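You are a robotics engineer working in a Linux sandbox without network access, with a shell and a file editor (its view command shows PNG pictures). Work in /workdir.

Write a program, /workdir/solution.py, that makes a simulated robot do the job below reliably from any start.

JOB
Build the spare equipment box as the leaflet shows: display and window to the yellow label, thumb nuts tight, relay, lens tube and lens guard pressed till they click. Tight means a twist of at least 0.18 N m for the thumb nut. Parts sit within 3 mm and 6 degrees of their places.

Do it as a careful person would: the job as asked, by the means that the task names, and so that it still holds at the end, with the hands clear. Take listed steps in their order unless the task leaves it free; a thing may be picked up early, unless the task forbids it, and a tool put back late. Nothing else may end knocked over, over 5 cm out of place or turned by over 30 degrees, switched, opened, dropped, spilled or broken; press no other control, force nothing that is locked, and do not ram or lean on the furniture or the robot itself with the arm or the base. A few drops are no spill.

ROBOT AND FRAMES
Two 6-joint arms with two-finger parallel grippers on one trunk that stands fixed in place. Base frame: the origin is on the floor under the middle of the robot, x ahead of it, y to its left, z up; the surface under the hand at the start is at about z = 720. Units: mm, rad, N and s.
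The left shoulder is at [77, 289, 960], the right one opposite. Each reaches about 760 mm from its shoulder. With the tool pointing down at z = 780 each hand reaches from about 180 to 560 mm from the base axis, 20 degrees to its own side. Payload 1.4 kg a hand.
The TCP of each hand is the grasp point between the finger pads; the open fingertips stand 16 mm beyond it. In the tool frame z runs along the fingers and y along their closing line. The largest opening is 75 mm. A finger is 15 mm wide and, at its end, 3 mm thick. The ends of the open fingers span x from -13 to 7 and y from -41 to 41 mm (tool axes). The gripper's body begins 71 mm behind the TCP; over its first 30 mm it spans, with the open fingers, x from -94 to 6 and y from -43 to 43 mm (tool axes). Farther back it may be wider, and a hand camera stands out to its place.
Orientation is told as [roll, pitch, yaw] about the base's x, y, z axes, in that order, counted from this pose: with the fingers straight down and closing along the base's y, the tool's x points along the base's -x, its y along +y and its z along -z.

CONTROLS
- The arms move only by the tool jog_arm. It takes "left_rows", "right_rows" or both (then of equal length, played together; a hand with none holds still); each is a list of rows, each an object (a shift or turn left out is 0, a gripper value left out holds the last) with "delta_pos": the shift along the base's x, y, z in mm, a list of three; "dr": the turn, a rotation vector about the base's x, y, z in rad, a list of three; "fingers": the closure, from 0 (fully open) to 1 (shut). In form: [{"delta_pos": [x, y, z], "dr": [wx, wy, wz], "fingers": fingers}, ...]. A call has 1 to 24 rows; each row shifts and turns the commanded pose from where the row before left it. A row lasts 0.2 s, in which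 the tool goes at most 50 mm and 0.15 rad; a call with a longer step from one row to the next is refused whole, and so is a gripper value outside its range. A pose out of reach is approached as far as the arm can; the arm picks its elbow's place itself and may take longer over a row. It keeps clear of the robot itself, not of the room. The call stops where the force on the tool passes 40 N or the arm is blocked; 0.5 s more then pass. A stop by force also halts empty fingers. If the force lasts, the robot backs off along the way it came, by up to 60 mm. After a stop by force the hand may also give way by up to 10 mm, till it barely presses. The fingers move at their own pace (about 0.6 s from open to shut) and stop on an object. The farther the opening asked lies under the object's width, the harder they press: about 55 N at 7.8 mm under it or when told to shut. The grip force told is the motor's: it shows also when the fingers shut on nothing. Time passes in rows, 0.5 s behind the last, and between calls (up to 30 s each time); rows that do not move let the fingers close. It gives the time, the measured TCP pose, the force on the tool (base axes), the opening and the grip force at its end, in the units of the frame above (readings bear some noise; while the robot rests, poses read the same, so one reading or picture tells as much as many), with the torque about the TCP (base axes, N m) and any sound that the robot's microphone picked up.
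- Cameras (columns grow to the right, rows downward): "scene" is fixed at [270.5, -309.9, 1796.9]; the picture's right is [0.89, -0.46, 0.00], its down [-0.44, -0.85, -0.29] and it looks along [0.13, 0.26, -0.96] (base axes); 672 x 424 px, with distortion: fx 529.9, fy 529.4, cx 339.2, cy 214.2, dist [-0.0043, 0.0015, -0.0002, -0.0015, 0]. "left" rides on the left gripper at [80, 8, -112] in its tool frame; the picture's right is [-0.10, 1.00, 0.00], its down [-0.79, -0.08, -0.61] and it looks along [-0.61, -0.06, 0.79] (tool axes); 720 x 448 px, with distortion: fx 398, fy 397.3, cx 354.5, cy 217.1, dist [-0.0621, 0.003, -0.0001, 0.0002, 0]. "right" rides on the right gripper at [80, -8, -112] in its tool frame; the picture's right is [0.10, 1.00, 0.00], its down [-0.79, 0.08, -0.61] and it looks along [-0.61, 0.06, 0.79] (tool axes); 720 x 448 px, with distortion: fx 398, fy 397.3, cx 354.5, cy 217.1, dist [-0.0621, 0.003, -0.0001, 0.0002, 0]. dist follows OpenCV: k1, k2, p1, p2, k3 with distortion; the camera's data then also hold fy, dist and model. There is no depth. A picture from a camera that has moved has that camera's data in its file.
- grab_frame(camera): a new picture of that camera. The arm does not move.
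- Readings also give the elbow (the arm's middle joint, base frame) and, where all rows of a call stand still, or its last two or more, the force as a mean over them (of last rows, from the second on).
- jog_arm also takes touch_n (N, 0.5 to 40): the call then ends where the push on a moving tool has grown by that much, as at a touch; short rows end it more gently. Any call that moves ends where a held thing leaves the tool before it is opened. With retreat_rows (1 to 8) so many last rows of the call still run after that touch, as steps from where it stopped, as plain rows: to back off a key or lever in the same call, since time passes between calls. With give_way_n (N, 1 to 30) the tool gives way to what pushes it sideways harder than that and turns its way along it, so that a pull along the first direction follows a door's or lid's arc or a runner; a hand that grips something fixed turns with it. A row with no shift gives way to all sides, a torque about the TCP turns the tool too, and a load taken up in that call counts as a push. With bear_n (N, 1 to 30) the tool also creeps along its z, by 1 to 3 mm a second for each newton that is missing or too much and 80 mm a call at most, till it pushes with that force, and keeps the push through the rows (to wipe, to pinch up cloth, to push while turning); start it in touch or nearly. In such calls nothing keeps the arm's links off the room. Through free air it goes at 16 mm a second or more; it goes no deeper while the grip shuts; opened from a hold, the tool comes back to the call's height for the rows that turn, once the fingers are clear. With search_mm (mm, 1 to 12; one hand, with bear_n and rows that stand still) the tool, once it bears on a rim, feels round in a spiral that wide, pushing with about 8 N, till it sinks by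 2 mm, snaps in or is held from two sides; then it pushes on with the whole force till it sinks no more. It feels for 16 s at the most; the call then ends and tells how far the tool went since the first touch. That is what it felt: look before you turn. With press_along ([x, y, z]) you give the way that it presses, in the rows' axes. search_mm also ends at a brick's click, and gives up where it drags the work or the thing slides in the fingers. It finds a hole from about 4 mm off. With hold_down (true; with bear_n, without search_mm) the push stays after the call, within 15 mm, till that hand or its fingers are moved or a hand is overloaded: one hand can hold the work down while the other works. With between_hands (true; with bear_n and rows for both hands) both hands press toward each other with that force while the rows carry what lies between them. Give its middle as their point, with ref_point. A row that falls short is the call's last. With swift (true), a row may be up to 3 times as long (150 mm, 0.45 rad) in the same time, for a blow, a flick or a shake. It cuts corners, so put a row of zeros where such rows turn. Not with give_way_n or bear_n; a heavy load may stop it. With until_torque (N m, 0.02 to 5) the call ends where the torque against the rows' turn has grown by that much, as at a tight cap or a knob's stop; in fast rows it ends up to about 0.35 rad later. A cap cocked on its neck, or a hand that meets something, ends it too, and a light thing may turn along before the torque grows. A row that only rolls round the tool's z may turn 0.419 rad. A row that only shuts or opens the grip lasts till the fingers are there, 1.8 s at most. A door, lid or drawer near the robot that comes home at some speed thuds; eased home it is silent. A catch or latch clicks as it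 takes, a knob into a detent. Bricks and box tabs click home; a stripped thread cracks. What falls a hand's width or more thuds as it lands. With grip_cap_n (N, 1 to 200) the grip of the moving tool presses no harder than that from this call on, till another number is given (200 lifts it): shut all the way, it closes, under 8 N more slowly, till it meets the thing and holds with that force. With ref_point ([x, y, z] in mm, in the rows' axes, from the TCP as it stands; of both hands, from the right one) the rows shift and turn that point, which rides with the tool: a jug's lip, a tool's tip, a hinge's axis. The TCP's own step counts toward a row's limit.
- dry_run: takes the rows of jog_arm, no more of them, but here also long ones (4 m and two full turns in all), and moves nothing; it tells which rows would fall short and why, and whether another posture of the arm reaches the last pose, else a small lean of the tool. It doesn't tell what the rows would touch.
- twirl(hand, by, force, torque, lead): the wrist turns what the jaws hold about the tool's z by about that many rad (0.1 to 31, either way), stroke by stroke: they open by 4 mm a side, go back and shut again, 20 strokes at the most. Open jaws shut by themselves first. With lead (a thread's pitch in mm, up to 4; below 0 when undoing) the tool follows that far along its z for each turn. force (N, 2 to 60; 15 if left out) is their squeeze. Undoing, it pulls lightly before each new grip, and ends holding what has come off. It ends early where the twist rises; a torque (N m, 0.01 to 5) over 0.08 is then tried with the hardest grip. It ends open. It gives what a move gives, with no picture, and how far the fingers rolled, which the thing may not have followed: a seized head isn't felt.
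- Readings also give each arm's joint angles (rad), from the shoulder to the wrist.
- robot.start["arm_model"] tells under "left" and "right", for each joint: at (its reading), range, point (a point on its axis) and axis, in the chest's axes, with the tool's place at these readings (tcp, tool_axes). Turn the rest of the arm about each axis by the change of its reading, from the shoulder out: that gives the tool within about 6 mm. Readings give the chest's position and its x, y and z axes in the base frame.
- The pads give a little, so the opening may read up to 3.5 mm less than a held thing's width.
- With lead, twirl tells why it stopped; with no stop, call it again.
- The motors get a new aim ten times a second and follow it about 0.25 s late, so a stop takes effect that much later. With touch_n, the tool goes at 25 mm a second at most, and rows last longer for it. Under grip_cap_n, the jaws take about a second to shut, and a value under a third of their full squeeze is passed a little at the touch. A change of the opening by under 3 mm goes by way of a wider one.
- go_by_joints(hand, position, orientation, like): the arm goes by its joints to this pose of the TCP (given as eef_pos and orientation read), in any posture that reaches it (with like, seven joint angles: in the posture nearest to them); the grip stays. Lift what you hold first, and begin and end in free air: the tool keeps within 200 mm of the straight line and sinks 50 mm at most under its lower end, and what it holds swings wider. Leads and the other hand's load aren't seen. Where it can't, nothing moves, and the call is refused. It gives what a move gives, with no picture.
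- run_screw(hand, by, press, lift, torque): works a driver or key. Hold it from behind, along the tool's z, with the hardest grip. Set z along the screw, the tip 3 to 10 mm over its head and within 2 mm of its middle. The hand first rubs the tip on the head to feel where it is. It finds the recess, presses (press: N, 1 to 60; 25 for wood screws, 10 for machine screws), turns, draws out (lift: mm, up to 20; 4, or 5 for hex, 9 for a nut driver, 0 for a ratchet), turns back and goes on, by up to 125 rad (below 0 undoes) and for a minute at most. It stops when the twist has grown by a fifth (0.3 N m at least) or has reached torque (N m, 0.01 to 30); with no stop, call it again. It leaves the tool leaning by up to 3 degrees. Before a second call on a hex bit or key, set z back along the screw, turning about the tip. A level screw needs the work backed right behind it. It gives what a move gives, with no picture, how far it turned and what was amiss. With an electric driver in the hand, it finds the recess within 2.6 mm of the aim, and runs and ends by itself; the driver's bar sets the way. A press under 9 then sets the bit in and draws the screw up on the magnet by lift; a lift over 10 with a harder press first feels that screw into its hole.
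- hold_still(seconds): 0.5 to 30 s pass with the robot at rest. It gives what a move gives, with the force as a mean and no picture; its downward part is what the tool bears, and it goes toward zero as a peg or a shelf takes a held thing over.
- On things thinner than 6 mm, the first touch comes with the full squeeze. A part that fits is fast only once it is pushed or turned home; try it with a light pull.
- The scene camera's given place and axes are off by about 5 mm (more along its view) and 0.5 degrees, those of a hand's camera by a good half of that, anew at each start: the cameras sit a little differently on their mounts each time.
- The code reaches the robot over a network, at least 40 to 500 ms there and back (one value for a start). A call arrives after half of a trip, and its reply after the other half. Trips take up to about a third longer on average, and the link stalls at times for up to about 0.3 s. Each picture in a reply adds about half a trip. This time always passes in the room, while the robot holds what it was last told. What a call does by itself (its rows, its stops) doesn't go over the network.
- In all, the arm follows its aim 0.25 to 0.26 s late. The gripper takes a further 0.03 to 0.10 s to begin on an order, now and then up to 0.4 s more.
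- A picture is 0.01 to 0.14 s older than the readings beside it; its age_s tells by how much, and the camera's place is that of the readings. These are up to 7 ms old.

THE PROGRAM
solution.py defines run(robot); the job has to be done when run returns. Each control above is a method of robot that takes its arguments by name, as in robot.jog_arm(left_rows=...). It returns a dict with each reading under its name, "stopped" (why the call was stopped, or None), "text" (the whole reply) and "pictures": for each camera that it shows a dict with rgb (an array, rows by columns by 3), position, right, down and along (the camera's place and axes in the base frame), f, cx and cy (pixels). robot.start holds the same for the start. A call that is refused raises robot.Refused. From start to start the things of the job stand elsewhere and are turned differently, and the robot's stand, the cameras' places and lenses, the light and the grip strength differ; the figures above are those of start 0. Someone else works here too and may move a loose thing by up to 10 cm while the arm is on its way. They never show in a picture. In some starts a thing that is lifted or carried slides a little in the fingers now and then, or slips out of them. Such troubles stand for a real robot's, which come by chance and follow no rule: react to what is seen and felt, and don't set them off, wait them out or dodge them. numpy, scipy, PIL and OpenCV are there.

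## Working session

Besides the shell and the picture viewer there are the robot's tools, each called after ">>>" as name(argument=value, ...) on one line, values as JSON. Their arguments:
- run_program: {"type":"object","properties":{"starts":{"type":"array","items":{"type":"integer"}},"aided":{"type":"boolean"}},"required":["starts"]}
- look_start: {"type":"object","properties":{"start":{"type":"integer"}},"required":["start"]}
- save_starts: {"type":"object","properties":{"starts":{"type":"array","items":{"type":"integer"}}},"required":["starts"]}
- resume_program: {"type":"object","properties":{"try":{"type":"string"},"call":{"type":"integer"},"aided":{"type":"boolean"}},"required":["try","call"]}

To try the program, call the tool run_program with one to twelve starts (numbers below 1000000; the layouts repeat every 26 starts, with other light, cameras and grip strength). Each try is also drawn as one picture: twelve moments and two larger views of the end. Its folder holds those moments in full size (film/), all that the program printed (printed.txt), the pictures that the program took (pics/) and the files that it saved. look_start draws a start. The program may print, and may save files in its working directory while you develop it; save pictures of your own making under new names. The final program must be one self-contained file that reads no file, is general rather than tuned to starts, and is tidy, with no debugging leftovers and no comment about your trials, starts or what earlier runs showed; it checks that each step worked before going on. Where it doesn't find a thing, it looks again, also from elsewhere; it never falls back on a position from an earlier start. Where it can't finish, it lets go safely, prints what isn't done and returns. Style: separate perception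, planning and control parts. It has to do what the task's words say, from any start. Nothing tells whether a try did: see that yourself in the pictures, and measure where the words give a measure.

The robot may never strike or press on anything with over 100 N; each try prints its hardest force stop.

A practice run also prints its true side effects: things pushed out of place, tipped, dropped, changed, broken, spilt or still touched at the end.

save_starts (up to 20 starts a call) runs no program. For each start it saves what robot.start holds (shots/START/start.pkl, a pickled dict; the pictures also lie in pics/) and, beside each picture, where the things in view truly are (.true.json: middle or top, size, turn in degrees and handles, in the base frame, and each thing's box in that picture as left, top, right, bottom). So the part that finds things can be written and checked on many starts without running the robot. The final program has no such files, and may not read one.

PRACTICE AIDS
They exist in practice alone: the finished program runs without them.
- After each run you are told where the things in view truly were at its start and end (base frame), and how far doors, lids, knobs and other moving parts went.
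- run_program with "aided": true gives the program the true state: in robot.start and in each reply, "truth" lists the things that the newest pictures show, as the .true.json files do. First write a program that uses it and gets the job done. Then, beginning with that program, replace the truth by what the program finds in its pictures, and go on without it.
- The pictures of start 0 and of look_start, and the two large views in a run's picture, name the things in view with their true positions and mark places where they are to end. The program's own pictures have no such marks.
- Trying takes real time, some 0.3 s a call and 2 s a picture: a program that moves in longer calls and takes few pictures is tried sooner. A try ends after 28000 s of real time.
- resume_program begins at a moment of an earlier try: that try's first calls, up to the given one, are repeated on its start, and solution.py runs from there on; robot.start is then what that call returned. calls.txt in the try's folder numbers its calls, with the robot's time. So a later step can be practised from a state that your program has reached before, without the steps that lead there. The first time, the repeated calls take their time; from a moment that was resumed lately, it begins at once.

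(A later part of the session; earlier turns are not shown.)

```bash
cd /workdir && cat src/m_drag.py src/n_leaflet.py src/p_hand.py src/q_watcher.py
```

```text
# ======================================================================================
# Planning: drawing the bracket within reach
# ======================================================================================

NEAREST_STUD = 230.0
FRICTION_RADIUS = 72.0
DRAG_GRID = Grid((260, -420), (580, 420), 16).points.reshape(-1, 2)


@dataclass
class Drag:
    """A straight pull at one stud: the bracket's poses and the grips on the way, and the parts in the way."""
    poses: list
    grips: list
    blockers: set
    cost: float

    def swept(self):
        corners = [pose(SHAPES["bracket"].hulls[0] * (1.2, 1.35, 1)) for pose in self.poses]
        return [np.vstack(pair) for pair in zip(corners, corners[1:])]


def dragged(pose, stud, target, steps):
    """The bracket's poses while a stud is pulled straight to target; its middle trails behind."""
    arm = pose.R @ (*stud, 0)
    start = (pose.p + arm)[:2]
    way, shares = target - start, np.linspace(0, 1, steps)
    course, length = np.arctan2(way[1], way[0]), norm(arm)
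    lag = wrap(np.arctan2(arm[1], arm[0]) - course)
    lags = 2 * np.arctan(np.tan(lag / 2) * np.exp(-shares * norm(way) * length / (FRICTION_RADIUS ** 2 + length ** 2)))
    middles = start + np.outer(shares, way) - length * np.column_stack([np.cos(course + lags), np.sin(course + lags)])
    return [upright(x, y, pose.p[2], pose.yaw + a - lag) for (x, y), a in zip(middles, lags)] if abs(lag) < 1.7 else []


def site_cost(pose, parts, spare=0.0):
    """For each part, about how many extra moves it takes with the bracket here, and the cost of seats out of reach.

    parts holds each part's place and radius. The studs leave the fingers only two headings at the relay's seat."""
    points = pose([(x, y, 0) for x, y in [*STUDS, GAUGE_SEAT, (0, HOOD_HANDLE_Y), RELAY_SEAT]])[:, :2]
    bases = np.array([ARM_BASE[side][:2] for side in SIDES])
    beyond = np.linalg.norm(points[:, None] - bases, axis=-1) - UPRIGHT_REACH + spare
    able = beyond[4:].max(0) <= max(beyond[4:].max(0).min(), 0)
    distance = np.linalg.norm(parts[:, None, :2] - bases[able], axis=-1).min(1)
    moves = np.where(distance < 490, 0, np.where(distance < 620, 1, np.where(parts[:, 2] > 60, 5, 1.5)))
    roll = min(abs(wrap(pose.yaw + heading - polar_of(side, points[-1])[0]))
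               for side in itertools.compress(SIDES, able) for heading in (0, -np.pi / 2))
    short = max(beyond.min(1).max(), NEAREST_STUD + spare - points[:, 0].min(), 50 * (roll - 1.7) + spare)
    return moves, (50 + short if short > 0 else 0) + 2 * (not able.all())


def sweep_blockers(poses, points, owners):
    """The owners of the points that the bracket comes nearer to than it is, and nearer than is safe."""
    base, hit = SHAPES["bracket"].solids[0], np.zeros(len(points), bool)
    gaps = [base.distance(pose.inv()(points) * (1, 1, 0) + 10 * UP) for pose in poses]
    for pose, gap in zip(poses, gaps):
        hit |= gap < np.minimum(4 + 0.2 * norm(pose.p - poses[0].p), 18).clip(max=gaps[0] - 1)
    return set(owners[hit])


def drag_grips(belief, room, bracket, hold, poses):
    """The best grips, all with one tilt, that keep a stud in hand along these poses."""
    def grip(side, tilt, pose, turn, rise=90.0):
        heading = polar_of(side, pose((*hold.at, 0)))[0] + turn
        return make_grip(belief, room, bracket, pose, side, hold, heading, tilt, PICK_GAPS[:1], rise)

    def best_turn(side, tilt, pose):
        grips = {turn: grip(side, tilt, pose, turn) for turn in HEADINGS[2:-2]}
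        return min((turn for turn in grips if grips[turn]), key=lambda turn: grips[turn].cost, default=None)

    for tilt, side in itertools.product(TILTS[:8], sorted(SIDES, key=lambda side: polar_of(side, poses[0].p)[1])):
        first = best_turn(side, tilt, poses[0])
        last = None if first is None else best_turn(side, tilt, poses[-1])
        if last is not None:
            grips = [grip(side, tilt, pose, turn, 0.0) for pose, turn in zip(poses, np.linspace(first, last, len(poses)))]
            if all(grips) and grips[0].cost < 3 * tilt + 1.5 + 10 * len(grips[0].blockers):
                return grips
    return None


def plan_drag(belief, room, bracket):
    """The pull that saves the most work, or None if the bracket is best left where it is."""
    loose = [thing for thing in belief.standing() if thing.where == "table" and thing is not bracket]
    parts = np.array([(*belief.pose(thing).p[:2], thing.shape.radius) for thing in loose]).reshape(-1, 3)
    outlines = [belief.pose(thing)(thing.shape.edges(1e4 * UP, 8.0)[0]) for thing in loose] + [room.clutter.rim()]
    owners = np.repeat(np.array(loose + [FIXED], object), [len(outline) for outline in outlines])
    points, pose = np.vstack(outlines), belief.pose(bracket)
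    pulls = []
    for hold, target in itertools.product(HOLDS["bracket"], DRAG_GRID - (40, 0)):
        ends = dragged(pose, hold.at, target, 2)
        if ends and (room.clutter.bare[floor_cells(ends[1](0.85 * bracket.shape.hulls[0]))]).all():
            moves, cost = site_cost(ends[1], parts, spare=10.0)
            pulls.append((cost + 1.5 + norm(ends[1].p - pose.p) / 200, moves, hold, target))
    pulls.sort(key=lambda pull: pull[0] + pull[1].sum())
    moves, cost = site_cost(pose, parts)
    drags = [Drag([], [], set(), cost + moves.sum())]
    for cost, moves, hold, target in pulls:
        if cost + moves.sum() > drags[-1].cost:
            break
        poses = dragged(pose, hold.at, target, int(norm(target - pose((*hold.at, 0))[:2]) / 20) + 2)
        blockers = sweep_blockers(poses, points, owners)
        cost += sum(max(n, 1.2 if thing.shape.radius < 60 else 4) if thing in blockers else n for thing, n in zip(loose, moves))
        grips = FIXED not in blockers and cost < drags[-1].cost - 0.3 and drag_grips(belief, room, bracket, hold, poses)
        if grips:
            drags.append(Drag(poses, grips, blockers.union(*(grip.blockers for grip in grips)), cost))
    return drags[-1] if drags[-1].poses else None


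# ======================================================================================
# Planning: the leaflet
# ======================================================================================

@dataclass(frozen=True)
class Seat:
    """A part's place on another one, how far above it the two first meet, and how it is made fast."""
    kind: str
    base: str
    at: tuple
    entry: float
    finish: str = "rest"


LEAFLET = [
    [Seat("damper", "bracket", (x, y, 20.0), 82.0) for x, y in STUDS],
    [Seat("plate", "bracket", (0.0, 0.0, 35.0), 67.0)],
    [Seat("gauge", "plate", (*GAUGE_SEAT, 4.4), 9.0)],
    [Seat("relay", "plate", (*RELAY_SEAT, 4.4), 9.0, "click")],
    [Seat("cell", "plate", (*CELL_SEAT, 4.4), 10.0)],
    [Seat("drier", "plate", (*DRIER_SEAT, 4.4), 10.0)],
    [Seat("tube", "gauge", (0.0, 0.0, 35.4), 6.5, "click")],
    [Seat("sleeve", "bracket", (x, y, 39.5), 62.5) for x, y in STUDS],
    [Seat("hood", "bracket", (0.0, 0.0, 38.9), 16.5)],
    [Seat("nut", "bracket", (x, y, 88.5), 13.5, "screw") for x, y in STUDS],
    [Seat("guard", "tube", (0.0, 0.0, 14.4), 9.5, "click")],
]


def seat_pose(belief, seat):
    return belief.pose(belief.of_kind(seat.base)[0]) @ Pose(seat.at)


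def nearest_fit(kind, pose, yaw):
    """Of all turns in which the part sits right at this pose, the one nearest to yaw."""
    turn = 0.0 if kind in ORIENTED else yaw - pose.yaw
    return pose @ Pose(R=rot_z(turn - wrap(turn, np.pi) if kind == "relay" else turn))


def seats_for(belief, thing):
    """The poses at which a loose part would lie had it fallen into a seat of its kind."""
    seats = [seat for step in LEAFLET for seat in step if seat.kind == thing.kind and belief.of_kind(seat.base)[0] in belief.assembly()]
    return [seat_pose(belief, seat).raised(rise) for seat in seats if occupant(belief, seat) in (None, thing)
            for rise in ((0,) if seat.finish == "rest" else (0, 5))]


def occupant(belief, seat):
    """The part that stands in this seat, past its rim and turned the right way, or None."""
    goal = seat_pose(belief, seat)
    for thing in belief.of_kind(seat.kind):
        pose = belief.pose(thing)
        if (thing in belief.standing() and thing.lie is None and norm((pose.p - goal.p)[:2]) < 3.5 and -4 < pose.p[2] - goal.p[2] < seat.entry
                and abs(wrap(pose.yaw - nearest_fit(seat.kind, goal, pose.yaw).yaw)) < 0.1):
            return thing
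    return None


def seat_grips(belief, room, thing, seat, pose, rise):
    """By their keys, the grips with which a part can be held at this pose on its seat and made fast there."""
    grips = grips_at(belief, room, thing, pose, BUILD_TILTS, RELEASE_GAPS, rise)
    sides = [side for side in SIDES if seat.finish != "screw" or can_roll(belief, side, pose, 0.0)]
    return best_by_key([grip for grip in grips if grip.side in sides])


def next_move(belief, room_without, seat, pose):
    """The next move towards filling a seat at this pose, or None; the part it is about, and its grips."""
    options = []
    for thing in sorted((t for t in belief.of_kind(seat.kind) if t.where == "table"), key=lambda t: norm(belief.pose(t).p - pose.p)):
        room = room_without(thing)
        if thing.lie is None:
            move, picks = seating_move(belief, room, thing, pose, seat_grips(belief, room, thing, seat, pose, seat.entry + 25))
        else:
            move, picks = righting_move(belief, room, thing)
        options.append((move, thing, picks))
        if move and move.pose is pose:
            return options[-1]
    return max(options, key=lambda option: (bool(option[0]), bool(option[2])))


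# ======================================================================================
# Control: one hand
# ======================================================================================

ROWS_PER_CALL = 24
# The longest step of a row: mm, rad.
FAST, CARRY, NEAR, SLOW = (45.0, 0.14), (32.0, 0.1), (16.0, 0.06), (4.0, 0.02)
LEAD_IN = np.array([0.012, 0, 0, 0, 0.01, 0.03])


class Trouble(Exception):
    """A step did not go as planned."""


def paced(path, pace):
    """Poses along path(0 to 1) that start and end softly and keep within the pace."""
    poses = [path(share) for share in np.linspace(0, 1, 9)]
    steps = max(max(norm(b.p - a.p) / pace[0], norm(vector_of(b.R @ a.R.T)) / pace[1]) for a, b in zip(poses, poses[1:]))
    count = int(8 * 1.4 * steps) + 1
    times = np.arange(1, count + 1) / count
    return [path(share) for share in 0.3 * times + 0.7 * (1 - np.cos(np.pi * times)) / 2]


def eased(side, readings):
    """The readings after the first, with more rows wherever a nearly straight elbow would turn fast."""
    joints = [inverse(side, reading) for reading in readings]
    elbows = [STRAIGHT_ELBOW if q is None else q[2] for q in joints]
    rows = []
    for a, b, before, after in zip(readings, readings[1:], elbows, elbows[1:]):
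        count = int(abs(after - before) / 0.05) + 1 if min(before, after) < EASY_ELBOW else 1
        rows += [between(a, b, (n + 1) / count) for n in range(count)]
    return rows + rows[-1:] * (2 if min(elbows[-6:]) < EASY_ELBOW else 0)


class Hand:
    """Moves one arm. It is given true poses and works out the readings that belong to them."""

    def __init__(self, robot, side, belief):
        self.robot, self.side, self.belief = robot, side, belief
        self.thing, self.grip, self.seen_load, self.held_width, self.camera_twists = None, None, None, 0.0, []
        self.take(robot.start)
        self.command, self.parked, self.safe_level, self.clicks = self.read, False, 0.0, 0

    def listen(self, reply):
        heard = [line for line in reply["text"].splitlines() if "heard" in line]
        self.clicks += any(sound in line for line in heard for sound in ("snap", "click"))
        return reply

    def take(self, reply):
        self.read, self.joints = tool_of(self.side, reply), joints_of(self.side, reply)
        self.opening = reply[self.side + "_opening"]
        self.belief.note_joints(self.side, self.joints)

    @property
    def tool(self):
        return self.belief.true_tool(self.side, self.read, self.joints)

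    @property
    def load(self):
        """The held part's pose in the tool's frame."""
        return self.belief.mount(self.side) @ self.seen_load

    @property
    def carried(self):
        """The held part's pose."""
        return self.tool @ self.load

    def tool_for(self, pose):
        """The tool's pose at which the held part has this one."""
        return pose @ self.load.inv()

    def reading_for(self, tool):
        found = self.belief.joints_at(self.side, tool)
        return forward(self.side, found[1]) if found else self.read @ self.tool.inv() @ tool

    def jog(self, rows, **options):
        """Plays rows, after which the command is where the tool stands. Notices if the load has gone."""
        reply = self.listen(self.robot.jog_arm(**{self.side + "_rows": rows}, **options))
        self.take(reply)
        self.command, self.parked = self.read, False
        if self.thing and (self.opening < self.held_width - 4 or "left the tool" in (reply["stopped"] or "")):
            thing, self.thing, pose = self.thing, None, self.carried
            self.belief.put(thing, upright(*pose(thing.shape.middle)[:2], yaw=pose.yaw), "lost")
            raise Trouble(f"the {thing.kind} slipped from the fingers")
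        return reply

    def play(self, readings, fingers=None, **options):
        """Plays a row for each reading. Gives the last reply."""
        poses = [self.command, *readings]
        rows = [{"delta_pos": (b.p - a.p).tolist(), "dr": vector_of(b.R @ a.R.T).tolist()} for a, b in zip(poses, poses[1:])]
        if fingers is not None:
            rows[0]["fingers"] = float(np.clip(1 - fingers / FULL_OPENING, 0, 1))
        for first in range(0, len(rows), ROWS_PER_CALL):
            reply = self.jog(rows[first:first + ROWS_PER_CALL], **options)
            if reply["stopped"] or "out of reach" in reply["text"]:
                return reply
        if "bear_n" not in options:
            self.command = poses[-1]
        return reply

    def line(self, start, tool, pace):
        """The readings for a straight move from the reading `start` to the true pose `tool`."""
        q = inverse(self.side, start)
        first = self.belief.true_tool(self.side, start, self.joints if q is None else q)
        return paced(lambda share: self.reading_for(between(first, tool, share)), pace)

    def swing(self, start, tool, pace):
        """The readings for a move in which the joints turn evenly."""
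        a, b = inverse(self.side, start), inverse(self.side, self.reading_for(tool))
        if a is None or b is None:
            return self.line(start, tool, pace)
        return paced(lambda share: forward(self.side, a + share * (b - a)), pace)

    def glide(self, readings, fingers=None):
        """A move through free air. A stretched arm is moved gently and given time to come to rest."""
        reply = self.play(eased(self.side, [self.command, *readings]), fingers)
        if reply["stopped"] or norm(self.read.p - readings[-1].p) > 25:
            raise Trouble(f"the {self.side} hand did not get to its place: {reply['stopped'] or 'out of reach'}")
        self.command = between(self.command, self.read, 0.6)

    def move(self, tool, pace=NEAR, fingers=None):
        self.glide(self.line(self.command, tool, pace), fingers)

    def stroke(self, goal, depth=0.0):
        """Comes down to the reading `goal` and on by depth, always from the same side, as the joints have play."""
        top = goal.raised(10)
        aside = forward(self.side, inverse(self.side, top) + LEAD_IN)
        rows = [self.command.raised(max(top.p[2] - self.command.p[2], 0))] * 2 + [aside, aside, between(aside, top, 0.6), top]
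        rows += [goal.raised(height) for height in np.linspace(10, -depth, int(depth / 3.5) + 4)[1:]]
        return self.play(rows) if depth else self.glide(rows)

    def travel(self, ends, goal, fingers=None):
        """Up to the first end, across to the second and down to the goal."""
        pace = CARRY if self.thing else FAST
        readings = self.line(self.command, ends[0], pace)
        readings += self.swing(readings[-1], ends[1], pace)
        self.safe_level = 0.0
        self.glide(readings + self.line(readings[-1], goal, pace), fingers)
        self.safe_level = goal.p[2]

    def rise(self, height):
        """Goes straight up by this height, or as far as the arm reaches."""
        for by in np.arange(height, 3, -6):
            if joints_for(self.belief, self.side, self.tool.raised(by)) is not None:
                return self.move(self.tool.raised(by))

    def set_fingers(self, opening, **options):
        return self.play([self.command] * 2, opening, **options)

    def picture(self):
        """Takes a picture. The camera's told pose is off by a steady twist, but else it is the newest reading."""
        data = self.listen(self.robot.grab_frame(camera=self.side))["pictures"][self.side]
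        told, camera = told_camera(data), self.read @ MOUNTS[self.side]
        self.camera_twists.append([*(camera.p - told.p), *vector_of(camera.R @ told.R.T)])
        self.read = told.moved(np.median(self.camera_twists, 0), told.p) @ MOUNTS[self.side].inv()
        picture = Picture(self.side, data, self.read, self.joints, self.opening)
        mask_gripper(picture, self.belief.mount(self.side))
        self.belief.aim(picture)
        return picture


# ======================================================================================
# Control: moving about and looking
# ======================================================================================

# Tool poses as polar_tool takes them: bearing, radius, height, tilt, roll.
PARK = (-0.9, 250, 980)
SURVEY_VIEWS = [(-1.0, 260, 970, 0, 0.3), (-0.65, 230, 980, 0, 0), (-0.3, 215, 950, -0.2, 0), (0.15, 230, 980, 0, 0),
                (0.5, 215, 950, -0.2, 0), (0.95, 230, 980, 0, 0), (0.9, 330, 930, 0.3, 0.6), (0.6, 380, 950, 0.25, 0),
                (0.6, 420, 910, 0, -1.3), (0.55, 520, 900, 0.55, 0), (0.1, 520, 900, 0.55, 0), (0.15, 420, 910, 0, 1.3),
                (0.1, 380, 950, 0.25, 0), (-0.35, 520, 900, 0.55, 0), (-0.45, 380, 950, 0.25, 0)]


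class Watcher:
    """Both hands and what their cameras have learnt of the table."""

    def __init__(self, robot):
        self.belief = Belief()
        self.hands = {side: Hand(robot, side, self.belief) for side in SIDES}
        self.clutter, self.table_colours, self.scans = Clutter(*np.zeros((2, *FLOOR.size[::-1]), np.uint8)), {}, 0

    def one(self, kind):
        return self.belief.of_kind(kind)[0]

    def room(self, without=None):
        return Room(self.clutter, {thing: self.belief.pose(thing) for thing in self.belief.standing([without])})

    def travel(self, hand, goal, opening=None):
        """Takes one hand to a pose in free air, with the other hand out of the way."""
        for other in self.hands.values():
            if other is not hand:
                self.park(other)
        self.cross(hand, goal, opening)

    def cross(self, hand, goal, opening=None):
        load = hand.load(hand.thing.shape.skin) if hand.thing else ()
        ends = plan_route(self.belief, self.room(), hand.side, hand.tool, goal, max(hand.opening, opening or 0), load)
        if ends is None:
            raise Trouble("there is no clear way for the arm")
        hand.travel(ends, goal, opening)

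    def park(self, hand):
        if not hand.parked:
            self.cross(hand, polar_tool(hand.side, *PARK))
            hand.parked = True

    def look(self, hand, ignored=()):
        """Takes a picture and learns from it; a second one if it agrees badly. Gives it and each seen part's score."""
        for last in (False, True):
            picture, kept = hand.picture(), (self.belief.mean.copy(), self.belief.cov.copy())
            picture.table = self.table_colours.get(hand.side)
            held = [(hand.thing.shape, picture.pose @ hand.seen_load)] if hand.thing else []
            scores = self.belief.observe(picture, held, ignored)
            if last or overall(scores) > 0.3 or sum(count for _, count in scores.values()) < 50:
                break
            self.belief.mean, self.belief.cov = kept
            self.belief.shake(hand.side, 3)
        for thing, (score, count) in scores.items():
            thing.misses = 0 if score > 0.4 else thing.misses + (score < 0.2 and count > 25)
        if hand.thing:
            hand.seen_load = picture.pose.inv() @ follow_load(picture, hand.thing.shape, picture.pose @ hand.seen_load).pose
        return picture, scores

    def look_from(self, view, ignored=()):
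        side, tool = view
        self.travel(self.hands[side], tool, 0)
        return self.look(self.hands[side], ignored)[0]

    def scan(self):
        """Pictures of the whole table from both hands, each time from somewhat other bearings."""
        turn, self.scans = 0.15 * np.sin(2.0 * self.scans), self.scans + 1
        return [self.look_from((side, polar_tool(side, bearing + turn, *rest))) for side in SIDES for bearing, *rest in SURVEY_VIEWS]

    def survey(self):
        """Learns the hands' errors, the places of the parts and what else stands on the table."""
        for _ in range(3):
            pictures = self.scan()
            self.table_colours = {side: table_colour([p for p in pictures if p.side == side]) for side in SIDES}
            for picture in pictures:
                picture.table = self.table_colours[picture.side]
            if map_table(self.belief, pictures):
                break
        else:
            raise Trouble("the bracket is not to be found")
        self.clutter = Clutter(*clutter_map(pictures, self.belief.placed(self.belief.standing())))
        for thing in self.belief.standing():
            self.face(thing, pictures)
        if any(thing.where == "lost" for thing in self.belief.things):
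            self.search_table()

    def search_table(self):
        """Looks over the whole table again for the parts that are lost."""
        lost = [thing for thing in self.belief.things if thing.where == "lost"]
        pictures = self.scan()
        for thing in lost:
            fit = locate(self.belief, pictures, thing, WORK_AREA, LOW_LEVELS)
            if fit.weight > FOUND:
                self.adopt(thing, fit.pose, pictures)

    def seek(self, thing, radius=110.0):
        """Looks for a part round the place where it was, from several sides, and else all over the table."""
        centre, pictures = footing(thing.kind, self.belief.pose(thing)), []
        grid = Grid(centre[:2] - radius - thing.shape.radius, centre[:2] + radius + thing.shape.radius)
        ignored = self.belief.assembly() if thing.kind == "bracket" else [thing]
        for view in viewpoints(self.belief, centre)[:5]:
            pictures.append(self.look_from(view, ignored))
            if len(pictures) > 1:
                fit = locate(self.belief, pictures, thing, grid, levels_near(self.belief, thing), seats_for(self.belief, thing))
                if fit.weight > (0.5 if len(pictures) < 4 else FOUND):
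                    return self.adopt(thing, fit.pose, pictures)
        thing.where = "lost"
        self.search_table()
        if thing.where == "lost":
            raise Trouble(f"the {thing.kind} is not to be found")

    def adopt(self, thing, pose, pictures):
        """Takes a part to be at a pose where these pictures show it. The bracket takes along what is built on it."""
        if thing.kind == "bracket":
            old = self.belief.pose(thing)
            pose = upright(*pose.p, old.yaw + wrap(pose.yaw - old.yaw, np.pi))
            self.belief.move_assembly(pose)
        else:
            self.belief.put(thing, pose)
        self.clutter = self.clutter.without(pose(thing.shape.corners))
        self.belief.observe(pictures[-1])
        self.face(thing, pictures)

    def face(self, thing, pictures):
        """Makes sure on which side a part has its front, if it has one, and looks from there if need be."""
        def evidence_in(some):
            return front_evidence(some, thing.kind, self.belief.pose(thing), self.belief.placed(self.belief.standing([thing])))

        if thing.kind in FRONTS and thing.lie is None:
            evidence = evidence_in(pictures)
            for view in side_views(self.belief, self.belief.pose(thing))[:5]:
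                if abs(evidence) < 1.5:
                    evidence += evidence_in([self.look_from(view)])
            if abs(evidence) < 0.5:
                thing.misses = DOUBTED
            elif evidence < 0:
                self.belief.turn_round(thing)

    def find_strays(self):
        """Seeks each loose part that is lost or has failed to show where it was believed to be."""
        for thing in self.belief.things:
            if thing.where == "lost" or (thing.where == "table" and thing.misses >= DOUBTED):
                self.seek(thing)
```

```bash
cd /workdir && cat src/r_builder.py src/s_steps.py
```

```text
# ======================================================================================
# Control: taking and leaving parts
# ======================================================================================

class Mover(Watcher):
    """Takes parts and puts them elsewhere on the table."""

    def reach_for(self, thing, grip):
        """Brings the open fingers round a part, looking on the way."""
        hand, planned = self.hands[grip.side], self.belief.pose(thing)
        self.travel(hand, lifted(self.belief, hand.side, grip.tool, grip.tool.p[2] + grip.clear + 30) or grip.tool.raised(grip.clear), grip.opening)
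        for height in (grip.clear, 0):
            score, count = self.look(hand)[1].get(thing, (0, 0))
            if score < 0.3 and count > 8:
                thing.misses = DOUBTED
                raise Trouble(f"the {thing.kind} is not where it was")
            hand.move(followed(grip, planned, self.belief.pose(thing)).raised(height))
        return hand

    def grasp(self, thing, grip):
        """Shuts the fingers on a part and learns how it sits in them."""
        hand = self.reach_for(thing, grip)
        self.look(hand)
        hand.set_fingers(0)
        if abs(hand.opening - grip.hold.width + 1) > 4:
            hand.set_fingers(grip.opening)
            thing.misses = DOUBTED
            raise Trouble(f"the fingers missed the {thing.kind}")
        self.belief.loosen([thing], 1.5, 1.5)
        picture, _ = self.look(hand)
        hand.thing, hand.seen_load, hand.held_width = thing, picture.pose.inv() @ self.belief.pose(thing), hand.opening
        hand.grip, hand.clicks, thing.where = grip, 0, "held"
        return hand

    def pick(self, thing, grip):
        hand = self.grasp(thing, grip)
        hand.rise(20)
        return hand

    def let_go(self, hand, pose, where, opening):
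        """Opens the fingers; the part is then taken to be at this pose."""
        thing, hand.thing = hand.thing, None
        self.belief.put(thing, pose, where, *((0.7, 0.5) if where == "built" else (2.0, 1.5)))
        hand.set_fingers(opening)

    def put_down(self, move):
        hand = self.hands[move.pick.side]
        self.travel(hand, hand.tool_for(move.pose.raised(20)))
        self.look(hand)
        hand.move(hand.tool_for(move.pose.raised(3)))
        hand.move(hand.tool_for(move.pose.raised(-1.5)), SLOW)
        self.let_go(hand, Pose((*hand.carried.p[:2], move.pose.p[2]), move.pose.R), "table", move.place.opening)
        hand.rise(move.place.clear + 11)
        score, count = self.look(hand)[1].get(move.thing, (0, 0))
        if score < 0.4 and count > 8:
            self.seek(move.thing)

    def carry(self, move):
        """Takes a part to another spot on the table; or, if parts are in the way there, one of those."""
        for other in in_the_way(self.room(move.thing), move):
            return self.clear_away(other, [move.pose(move.thing.shape.corners * 1.3)], [move.thing])
        self.pick(move.thing, move.pick)
        self.put_down(move)

    def set_aside(self, hand):
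        """Puts what a hand holds down on a free spot, the way it was taken up."""
        move = return_move(self.belief, self.room(), hand.thing, hand.grip, hand.load)
        if move is None:
            raise Trouble(f"there is no free spot for the {hand.thing.kind}")
        self.put_down(move)

    def make_way(self, thing, picks, reserved=(), busy=()):
        """Clears away a part that keeps the fingers from this one."""
        for grip in picks:
            if grip.blockers and all(other.where == "table" and other.kind != "bracket" and other not in busy for other in grip.blockers):
                return self.clear_away(min(grip.blockers, key=lambda other: other.shape.radius), reserved, (*busy, thing))
        raise Trouble(f"the {thing.kind} is out of reach")

    def clear_away(self, thing, reserved=(), busy=()):
        room = self.room(thing)
        picks = grips_at(self.belief, room, thing, self.belief.pose(thing))
        move = table_move(self.belief, room, thing, picks, reserved=reserved)
        if move:
            self.carry(move)
        else:
            self.make_way(thing, picks, reserved, busy)

    def draw_bracket(self):
        """Pulls the bracket by a stud to where the hands reach it well, once the way is clear."""
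        bracket = self.one("bracket")
        for _ in range(12):
            self.find_strays()
            drag = plan_drag(self.belief, self.room(bracket), bracket)
            if drag is None:
                return
            for thing in sorted(drag.blockers, key=lambda other: self.belief.pose(other).p[0]):
                self.clear_away(thing, drag.swept())
            if not drag.blockers:
                self.pull(bracket, drag)

    def pull(self, bracket, drag):
        hand = self.reach_for(bracket, drag.grips[0])
        bracket.misses = DOUBTED
        hand.set_fingers(0, grip_cap_n=18)
        try:
            readings = [hand.command]
            for grip in drag.grips[1:]:
                goal = hand.reading_for(grip.tool)
                readings += [between(readings[-1], goal, share) for share in (0.5, 1)]
            if not hand.play(eased(hand.side, readings))["stopped"]:
                behind = np.clip((readings[-1].p - hand.read.p) * (1, 1, 0), -25, 25)
                hand.play([hand.command.shifted(behind * share) for share in (0.25, 0.5, 0.75, 1)])
            hand.move(hand.tool, SLOW)
        finally:
            hand.set_fingers(drag.grips[-1].opening, grip_cap_n=200)
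        stud = np.array([*drag.grips[0].hold.at, 0])
        pose = min(drag.poses, key=lambda pose: norm(pose(stud) - hand.tool(PINCH)))
        self.belief.put(bracket, pose.shifted((hand.tool(PINCH) - pose(stud)) * (1, 1, 0)))
        hand.rise(90)
        self.seek(bracket, 50)


# ======================================================================================
# Control: the steps of the job
# ======================================================================================

SEATED = 2.5
# Readings of the twist on a nut, which hold the wrist's friction: where it begins to bear, enough, aimed at.
NUT_BEARS, NUT_TIGHT, NUT_AIM = 0.2, 0.29, 0.36


class Builder(Mover):
    """Fits the parts in the leaflet's order and checks each of them."""

    def __init__(self, robot):
        super().__init__(robot)
        self.refusal, self.todo, self.tightened = robot.Refused, [seat for step in LEAFLET for seat in step], set()

    def build(self):
        self.persist(self.survey)
        self.persist(self.draw_bracket)
        while self.todo:
            self.persist(self.fit, self.todo[0])
            done = self.todo.pop(0)
            if done.finish == "screw" and self.todo[0].finish != "screw":
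                for seat in LEAFLET[-2]:
                    self.persist(self.fit, seat)

    def persist(self, step, *arguments, tries=7):
        """Runs a step, and after a mishap frees the hands and runs it again."""
        for left in reversed(range(tries)):
            try:
                self.free_hands()
                return step(*arguments)
            except (Trouble, self.refusal) as trouble:
                if not left:
                    raise Trouble(str(trouble)) from trouble

    def free_hands(self):
        for hand in self.hands.values():
            hand.rise(hand.safe_level - hand.tool.p[2])
            if hand.thing:
                self.set_aside(hand)

    def stand_clear(self):
        self.free_hands()
        for hand in self.hands.values():
            self.park(hand)

    def fit(self, seat):
        """Puts a part on its seat, or takes hold of the one that is there, and makes it fast."""
        self.find_strays()
        thing = occupant(self.belief, seat)
        hand = self.retake(thing, seat) if thing else self.insert(seat)
        thing = hand.thing
        if seat.finish == "screw":
            self.screw(hand, seat)
        else:
            self.push_home(hand, seat)
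        hand.rise(max(seat.entry, hand.grip.clear) + 10)
        self.check_seated(hand, thing, seat)

    def bring(self, seat):
        """Stands up and moves parts until one for this seat can be taken straight to it. Gives that move."""
        for _ in range(10):
            self.find_strays()
            pose = seat_pose(self.belief, seat)
            move, thing, picks = next_move(self.belief, self.room, seat, pose)
            if move and move.pose is pose:
                return move
            if move:
                self.carry(move)
            else:
                self.make_way(thing, picks)
        raise Trouble(f"the {seat.kind} can't be brought to its place")

    def retake(self, thing, seat):
        grips = seat_grips(self.belief, self.room(thing), thing, seat, self.belief.pose(thing), 25.0)
        if not grips:
            raise Trouble(f"the {thing.kind} on its seat is out of reach")
        return self.grasp(thing, min(grips.values(), key=lambda grip: grip.cost))

    def insert(self, seat):
        """Takes a part to its seat and lets it in past the rim."""
        move = self.bring(seat)
        hand = self.pick(move.thing, move.pick)
        hand.grip.opening = move.place.opening
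        pose = nearest_fit(seat.kind, move.pose, (move.place.tool @ hand.load).yaw)
        self.travel(hand, hand.tool_for(pose.raised(seat.entry + 22)))
        score, count = self.look(hand)[1].get(self.one("bracket"), (0, 0))
        if score < 0.2 and count > 25:
            self.one("bracket").misses = DOUBTED
            raise Trouble("the bracket is not where it was")
        self.enter(hand, seat)
        return hand

    def over(self, hand, seat, height):
        """The tool's pose with its load at this height over the seat."""
        return hand.tool_for(nearest_fit(seat.kind, seat_pose(self.belief, seat), hand.carried.yaw).raised(height))

    def height(self, hand, seat):
        return float(hand.carried.p[2] - seat_pose(self.belief, seat).p[2])

    def enter(self, hand, seat):
        """Strokes down until the load is past the rim. Each stroke is rehearsed in the air first.

        If the first strokes fail, the later ones try a ring round the aim."""
        for attempt in range(10):
            aside = rot_z(2.4 * attempt) @ (1.2 * (attempt > 2), 0, 0)
            for depth in (0, 11):
                hand.stroke(hand.reading_for(self.over(hand, seat, seat.entry + 3).shifted(aside)), depth)
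                self.look(hand)
            if self.height(hand, seat) < seat.entry - 2.5 and (seat.finish == "screw" or self.sink(hand, seat)):
                return
        raise Trouble(f"the {seat.kind} did not go in")

    def lower(self, hand, seat, height, pace=SLOW, **options):
        """Goes straight down to this height, keeping the level push that the arm has."""
        start = hand.tool
        first = hand.reading_for(start)
        push = (hand.command.p - first.p) * (1, 1, 0)
        hand.play([reading.shifted(push) for reading in hand.line(first, start.raised(height - self.height(hand, seat)), pace)], **options)

    def sink(self, hand, seat):
        """Lowers the load onto its seat. If it hangs on the way, lifts it out again and gives False."""
        if self.height(hand, seat) > 10:
            self.lower(hand, seat, 6, (8.0, 0.02), touch_n=15)
        if self.height(hand, seat) < 13:
            self.lower(hand, seat, -4)
        self.belief.loosen(self.belief.assembly(), 0.7, 0.3)
        self.look(hand)
        if self.height(hand, seat) < (SEATED if seat.finish == "rest" else seat.entry - 2.5):
            return True
        hand.move(hand.tool.raised(seat.entry + 4 - self.height(hand, seat)))
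        return False

    def push_home(self, hand, seat):
        """Presses a part that has to click until it has, and lets go of the load on its seat."""
        if seat.finish == "click":
            for force in (22, 30, 30):
                hand.play([hand.command] * 10, bear_n=force)
                if hand.clicks:
                    break
            self.belief.loosen(self.belief.assembly(), 0.7, 0.3)
            self.look(hand)
        elif self.height(hand, seat) > SEATED and not self.sink(hand, seat):
            self.enter(hand, seat)
        thing, height = hand.thing, self.height(hand, seat)
        pose = nearest_fit(seat.kind, seat_pose(self.belief, seat), hand.carried.yaw)
        self.let_go(hand, pose.raised(height * (height > SEATED)), "built", hand.grip.opening)
        if seat.finish == "click" and not hand.clicks:
            raise Trouble(f"the {thing.kind} did not click")

    def check_seated(self, hand, thing, seat):
        picture, scores = self.look(hand)
        score, count = scores.get(thing, (0, 0))
        if score < 0.3 and count > 15:
            thing.where, thing.misses = "table", DOUBTED
            raise Trouble(f"the {thing.kind} does not show on its seat")

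    def screw(self, hand, seat):
        """Rolls the held nut down its stud stroke by stroke, till the twist rises and it can be tightened."""
        if self.height(hand, seat) > NUT_REST + 1:
            self.lower(hand, seat, NUT_REST - 2)
        nut, base, height = hand.thing, seat_pose(self.belief, seat), np.clip(self.height(hand, seat), 0, NUT_REST)
        bears, hand.thing = nut in self.tightened, None
        self.belief.put(nut, base.raised(height), "built", 0.7, 0.5)
        low, high = roll_range(self.belief, hand.side, base)
        try:
            for stroke in range(int((NUT_REST + 3) / NUT_PITCH * 2 * np.pi / (high - low))):
                if bears and self.tighten(hand, nut):
                    nut.z = base.p[2]
                    return self.tightened.add(nut)
                start = roll_angle(hand.side, hand.tool, base)
                bears = bool(self.roll(hand, nut, low, 1.5, until_torque=NUT_BEARS)["stopped"])
                nut.z = max(nut.z - NUT_PITCH * (start - roll_angle(hand.side, hand.tool, base)) / (2 * np.pi), base.p[2])
                self.regrip(hand, nut, min(high, low + 1.6) if bears else high, look=bears or stroke % 3 == 0)
            raise Trouble("the nut does not get tight")
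        finally:
            hand.set_fingers(NUT_OPENING)

    def roll(self, hand, nut, to, press=0.0, **options):
        """Rolls the hand round the nut to an angle from the arm's bearing."""
        pose = self.belief.pose(nut).raised(-press)
        start = roll_angle(hand.side, hand.tool, pose)
        angles = np.linspace(start, to, int(abs(to - start) / 0.14) + 2)[1:]
        return hand.play([hand.reading_for(nut_tool(hand.side, pose, angle)) for angle in angles], **options)

    def regrip(self, hand, nut, to, look):
        hand.set_fingers(NUT_OPENING)
        self.roll(hand, nut, to)
        if look:
            self.belief.loosen(self.belief.assembly(), 0.5, 0.3)
            self.look(hand)
        hand.set_fingers(0)
        if abs(hand.opening - HOLDS["nut"][0].width + 1) > 4:
            nut.where, nut.misses = "table", DOUBTED
            raise Trouble("the fingers missed the nut")

    def tighten(self, hand, nut):
        """Turns on in small steps, reading the twist at rest after each. Gives whether it got high enough."""
        pose, twists = self.belief.pose(nut), [0.0]
        for angle in roll_angle(hand.side, hand.tool, pose) - 0.06 * np.arange(1, 14):
            twists.append(hand.play([hand.reading_for(nut_tool(hand.side, pose, angle))] * 3)[hand.side + "_moment"][2])
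            if min(twists[-2:]) > NUT_AIM:
                break
        hand.play([hand.reading_for(nut_tool(hand.side, pose, angle + 0.12))])
        return max(map(min, twists, twists[1:])) > NUT_TIGHT


def work(builder):
    try:
        builder.build()
    except Trouble as trouble:
        print(f"Stopped: {trouble}. Not fitted: {', '.join(seat.kind for seat in builder.todo)}.")
    try:
        builder.persist(builder.stand_clear, tries=3)
    except Trouble as trouble:
        print(f"The hands could not be taken clear: {trouble}.")


def run(robot):
    work(Builder(robot))
```

```bash
cd /workdir && cat dev/make.py dev/harness.py dev/f.py dev/g.py dev/sub.py dev/cheat.py dev/mm.sh; cat /tmp/t.py
```

```text
import sys,glob,base64
# make.py [experiment.py] [checkpoint]
code=''.join(open(f).read() for f in sorted(glob.glob('/workdir/src/*.py')))
if len(sys.argv)>1:
    code+='\nRESUME='+(repr(base64.b64encode(open(sys.argv[2],'rb').read()).decode()) if len(sys.argv)>2 else 'None')+'\n'
    code+=open('/workdir/dev/harness.py').read()+open('/workdir/dev/cheat.py').read()+open(sys.argv[1]).read()
open('/workdir/solution.py','w').write(code.rstrip()+'\n'); compile(code,'solution.py','exec')
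# ---------------------------------------------------------------- dev harness
import pickle, io, base64, time, traceback, sys, zlib, os
np.set_printoptions(precision=1,suppress=True,linewidth=200)
NAMES={'stud bracket':'bracket','damper':'damper','spacer sleeve':'sleeve','carrier plate':'plate','spare gauge':'gauge','backup cell':'cell','drier cartridge':'drier','hood':'hood','thumb nut':'nut','relay':'relay','lens tube':'tube','lens guard':'guard'}
class D: troubles=[]; save=True; calls=0; t=0; truth=[]; out=None; npic=0; t0=time.time(); depth=0; worker=None; last=None; pics=[]
def note(*a):
    if D.out is None: D.out=open('log.txt','w')
    print(f'[{D.calls} {D.t:.0f}s]'+' '*D.depth,*a,file=D.out,flush=True)
def short(x):
    if isinstance(x,np.floating): x=float(x)
    if isinstance(x,Pose): return f'P({x.p.round(1)} y{np.degrees(x.yaw):.0f}'+(f' LEAN{np.degrees(x.lean):.0f})' if 0.1<x.lean<2.2 else ')')
    if isinstance(x,Thing): return f'{x.kind}#{x.slot.start//3-16}'
    if isinstance(x,Hand): return x.side
    if isinstance(x,Grip): return f'G({x.side} w{x.hold.width} t{np.degrees(x.tilt):.0f} h{np.degrees(x.heading):.0f} o{x.opening:.0f} c{x.cost:.1f} at{x.tool.p.round()} {[short(b) for b in x.blockers] or ""})'
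    if isinstance(x,Move): return f'M({short(x.thing)} {short(x.pick)} -> {short(x.pose)} h{np.degrees(x.place.heading):.0f})'
    if isinstance(x,Drag): return f'Drag({short(x.poses[0])}->{short(x.poses[-1])} {short(x.grips[0])} {[short(b) for b in x.blockers]} c{x.cost:.1f})'
    if isinstance(x,Fit): return f'Fit({short(x.pose)} {x.score:.2f} {x.count})'
    if isinstance(x,Seat): return f'Seat({x.kind} {x.at})'
    if isinstance(x,np.ndarray) and x.ndim==1: return str(x.round(1))
    if isinstance(x,float): return f'{x:.2f}'
    if isinstance(x,(list,tuple,set)): return '['+' '.join(short(v) for v in list(x)[:6])+']' if not (len(x) and isinstance(list(x)[0],np.ndarray) and list(x)[0].ndim>1) else '[..]'
    if isinstance(x,dict): return '{'+' '.join(f'{short(k)}:{short(v)}' for k,v in x.items())+'}' if 'text' not in x else 'reply'
    if isinstance(x,Picture): return 'pic'
    return str(x)[:90]
class Spy:
    def __init__(s,robot): s.robot=robot; s.start=robot.start; s.Refused=robot.Refused
    def __getattr__(s,name):
        def call(**k):
            o=getattr(s.robot,name)(**k); D.calls+=1; D.t=o.get('t',D.t)
            if o.get('truth'): D.truth=o['truth']
            if name=='grab_frame': D.npic+=1; return o
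            D.last=o
            side=k.get('hand') or ('left' if 'left_rows' in k else 'right'); rows=k.get(side+'_rows',[])
            extra=[l for l in o['text'].split('\n') if not l.startswith(('left_','right_','chest','t:','truth')) and 'joints allow' not in l]
            note('  ~',name[:5],side[0],len(rows),np.sum([r['delta_pos'] for r in rows],0) if rows else '',{a:(np.round(b,2) if not isinstance(b,str) else b) for a,b in k.items() if 'rows' not in a and a!='hand'} or '',
                 'at',o[side+'_eef_pos'],'F',o[side+'_ft_force'],'M',o[side+'_moment'],'op',o[side+'_opening'],o['stopped'] or '',' | '.join(extra)[:500])
            return o
        return call
def trace(cls,*names,result=False):
    for name in names:
        def wrap_(f,name=name):
            def g(self,*a,**k):
                note(name,*[short(x) for x in a],*[f'{n}={short(x)}' for n,x in k.items()]); D.depth+=1
                try:
                    r=f(self,*a,**k)
                    if result: note('->',short(r))
                    return r
                except Exception as e:
                    if not getattr(e,'told',0): e.told=1; note('TROUBLE',e); D.troubles.append(f'{D.calls}:{e}')
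                    raise
                finally: D.depth-=1
            return g
        if hasattr(cls,name): setattr(cls,name,wrap_(getattr(cls,name)))
def overlay(P,placed,col=(0,0,255),im=None):
    if im is None:
        im=cv2.convertScaleAbs(P.rgb[...,::-1].copy(),alpha=1.3)
        im[cv2.morphologyEx(P.free,cv2.MORPH_GRADIENT,np.ones((2,2),np.uint8))>0]=(255,128,0)
    if placed:
        for u in expected_edges(P,placed,spacing=5).pixels: cv2.circle(im,(int(u[0]*16),int(u[1]*16)),9,col,-1,cv2.LINE_AA,4)
    return im
def true_of(thing,B):
    p=B.pose(thing).p; c=[t for t in D.truth if NAMES.get(t['name'])==thing.kind]
    return min(c,key=lambda t:norm(np.array(t['centre'][:2])-p[:2])) if c else None
def patch_look(W):
    f=W.look
    def look(self,hand,*a,**k):
        P,sc=r=f(self,hand,*a,**k); B=self.belief
        placed=B.placed([t for t in B.standing() if in_view(P,t.shape,B.pose(t))])
        if hand.thing: placed.append((hand.thing.shape,P.pose@hand.seen_load))
        if D.save: os.makedirs('ov',exist_ok=True); cv2.imwrite(f'ov/{D.calls:04d}.jpg',overlay(P,placed),[1,85])
        if D.save:
          with open('looks.pkl','ab') as o: o.write(dumps(dict(call=D.calls,side=hand.side,rgb=cv2.imencode('.png',P.rgb)[1],lens=(P.focal,P.centre,P.dist),read=P.read,pose=P.pose,tool=P.tool,joints=P.joints,opening=P.opening,mean=B.mean.copy(),mount=B.mount(hand.side),
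              things=[(t.kind,t.where,B.pose(t)) for t in B.things],held=hand.thing and (hand.thing.kind,hand.seen_load),truth=D.truth,table=P.table)))
        near=sorted(sc,key=lambda t:norm(B.pose(t).p-hand.tool.p))[:4]
        def err(t):
            tr=true_of(t,B); return '' if tr is None else str((B.pose(t).p[:2]-tr['centre'][:2]).round(1))
        note('  look',' '.join(f'{short(t)}:{sc[t][0]:.2f}/{sc[t][1]}{err(t)}' for t in near),'| low:',' '.join(f'{short(t)}:{v[0]:.2f}/{v[1]}' for t,v in sc.items() if v[0]<0.35 and v[1]>15 and t not in near),'tool',hand.tool.p)
        if hand.thing:
            hp=hand.tool@hand.load; c=[t for t in D.truth if NAMES.get(t['name'])==hand.thing.kind]; tr=min(c,key=lambda t:norm(np.array(t['centre'][:2])-hp.p[:2])) if c else None
            if tr: note('  held',short(hp),'true',tr['centre'][:2],tr['foot_top_z'],'yaw',tr['yaw'],'tilt',tr['tilt'],[(t['centre'][:2],t['yaw']) for t in D.truth if t['name']=='stud bracket'])
        return r
    W.look=look
class Pk(pickle.Pickler):
    def persistent_id(s,o):
        if isinstance(o,Spy): return 'robot'
        if isinstance(o,type) and globals().get(o.__name__) is o and o.__module__==Pose.__module__: return o.__name__
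        if isinstance(o,Shape): return 'shape:'+[k for k,v in SHAPES.items() if v is o][0]
def dumps(x):
    b=io.BytesIO(); Pk(b).dump(x); return b.getvalue()
def load_from(f,robot=None):
    u=pickle.Unpickler(f); u.persistent_load=lambda n: robot if n=='robot' else SHAPES[n[6:]] if n.startswith('shape:') else globals()[n]; return u.load()
def checkpoint(W,tag):
    os.makedirs('ck',exist_ok=True); open(f'ck/{D.calls:04d}_{tag}.z','wb').write(zlib.compress(dumps((W,D.calls)))); note('CHECKPOINT',tag,f'real {time.time()-D.t0:.0f}s cpu {time.process_time():.0f}s pics {D.npic}')
def restore(robot):
    W,D.calls=load_from(io.BytesIO(zlib.decompress(base64.b64decode(RESUME))),robot); return W
trace_all()
def with_ck(name,tag):
    f=getattr(Builder,name)
    def g(self,*a):
        r=f(self,*a)
        if D.save: self.refusal,keep=None,self.refusal; self.stage=name; checkpoint(self,tag(*a)); self.refusal=keep
        return r
    setattr(Builder,name,g)
with_ck('survey',lambda:'survey'); with_ck('draw_bracket',lambda:'drawn'); with_ck('fit',lambda s:s.kind)
def run(robot):
    robot=Spy(robot)
    try:
        if RESUME:
            W=restore(robot); W.refusal=robot.Refused; Builder.survey=lambda s:None
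            if W.stage=='fit': Builder.draw_bracket=lambda s:None; W.todo.pop(0)
        else: W=Builder(robot)
        D.worker=W; work(W)
    except Exception: note(traceback.format_exc()); print('CRASH',traceback.format_exc()[-300:])
    print(f'calls {D.calls} pics {D.npic} cpu {time.process_time():.0f} troubles',list(dict.fromkeys(D.troubles))[:12])
# mock: every few lifts the part slips out and topples
exec(open('/workdir/dev/f.py').read())
def HOOK(s,d):
    h=s.held[d]
    if h and h[0][0]!='bracket' and footing(h[0][0],h[0][1])[2]>TABLE_Z+35 and not hasattr(s,'seen'+str(id(h[0]))):
        setattr(s,'seen'+str(id(h[0])),1)
        if s.rng.random()<0.6:
            lies=LIES[h[0][0]]; s.slip(d,lies[s.rng.integers(len(lies))] if lies else None); return True
def sub(f,a,b):
    f='/workdir/'+f; s=open(f).read(); assert s.count(a)==1,(f,a[:60],s.count(a)); open(f,'w').write(s.replace(a,b))
def cut(f,a,b,new=''):
    "replaces from marker a up to (not including) marker b"
    f='/workdir/'+f; s=open(f).read(); assert s.count(a)==1,(f,a,s.count(a)); i=s.index(a); j=s.index(b,i+1) if b else len(s); open(f,'w').write(s[:i]+new+s[j:])
def trace_all():
    trace(Watcher,'survey','park','seek','search_table','adopt','face'); trace(Mover,'pick','put_down','clear_away','pull','set_aside','draw_bracket')
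    trace(Builder,'fit','enter','push_home','screw','retake'); trace(Builder,'bring','sink','tighten',result=True); patch_look(Watcher)
def quick_survey(W):
    "mock only: takes the hands' errors and the places from the mock"
    M=W.hands['left'].robot.robot; B=W.belief
    for h in W.hands.values(): h.glide(h.swing(h.command,polar_tool(h.side,*PARK),FAST),0); h.parked=True
    B.mean[:48]=M.B.mean[:48]; B.doubt(dict.fromkeys(SIDES,0.1),1.0)
    M.order=[]
    for k,p,_ in M.things: t=[t for t in B.of_kind(k) if t.where=='lost'][0]; B.put(t,p,shift=1,turn=1); M.order.append(t)
    W.clutter=Clutter(*M.maps); W.table_colours=dict.fromkeys(SIDES,np.array([98,128,108.]))
def go_blind():
    "mock only: no pictures, the belief is set from the mock"
    def sync(W,all=False):
        M=W.hands['left'].robot.robot; B=W.belief
        for t,(k,p,_) in zip(M.order,M.things):
            if t.where=='held':
                for h in W.hands.values():
                    if h.thing is t: h.seen_load=(h.tool@B.mount(h.side)).inv()@p
            elif t.where!='lost' or all: B.put(t,p,'table' if t.where=='lost' else t.where)
    class P: pass
    def look(W,hand,ignored=()):
        sync(W); p=P(); p.pose=hand.tool@W.belief.mount(hand.side); D.npic+=1; return p,{}
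    def seek(W,thing,radius=0): sync(W,True)
    Watcher.look=look; Watcher.seek=seek
#!/bin/bash
# mm.sh exp opts -- starts : two mock processes
exp=$1; shift; opts=(); while [ "$1" != "--" ]; do opts+=("$1"); shift; done; shift
cd /workdir; printf '%s\n' "$@" | xargs -P2 -I{} python dev/m.py $exp "${opts[@]}" {} 2>&1 | stdbuf -oL cut -c1-330
exec(open('/workdir/dev/lib.py').read())
rows=[]
for s in (53,62,54,60):
    B,Ps,T=real_survey(f'030_start{s}'); row=[]
    for n in (1,6,19):
        P=Ps[n]; v=table_pixels(P)
        im=cv2.convertScaleAbs(P.rgb[...,::-1].copy(),alpha=1.1); im[~v]=im[~v]*0.5+np.array([127,0,127])
        row.append(cv2.resize(im,None,fx=0.6,fy=0.6,interpolation=cv2.INTER_AREA))
    rows.append(np.hstack(row))
cv2.imwrite('/tmp/a.png',np.vstack(rows))
```

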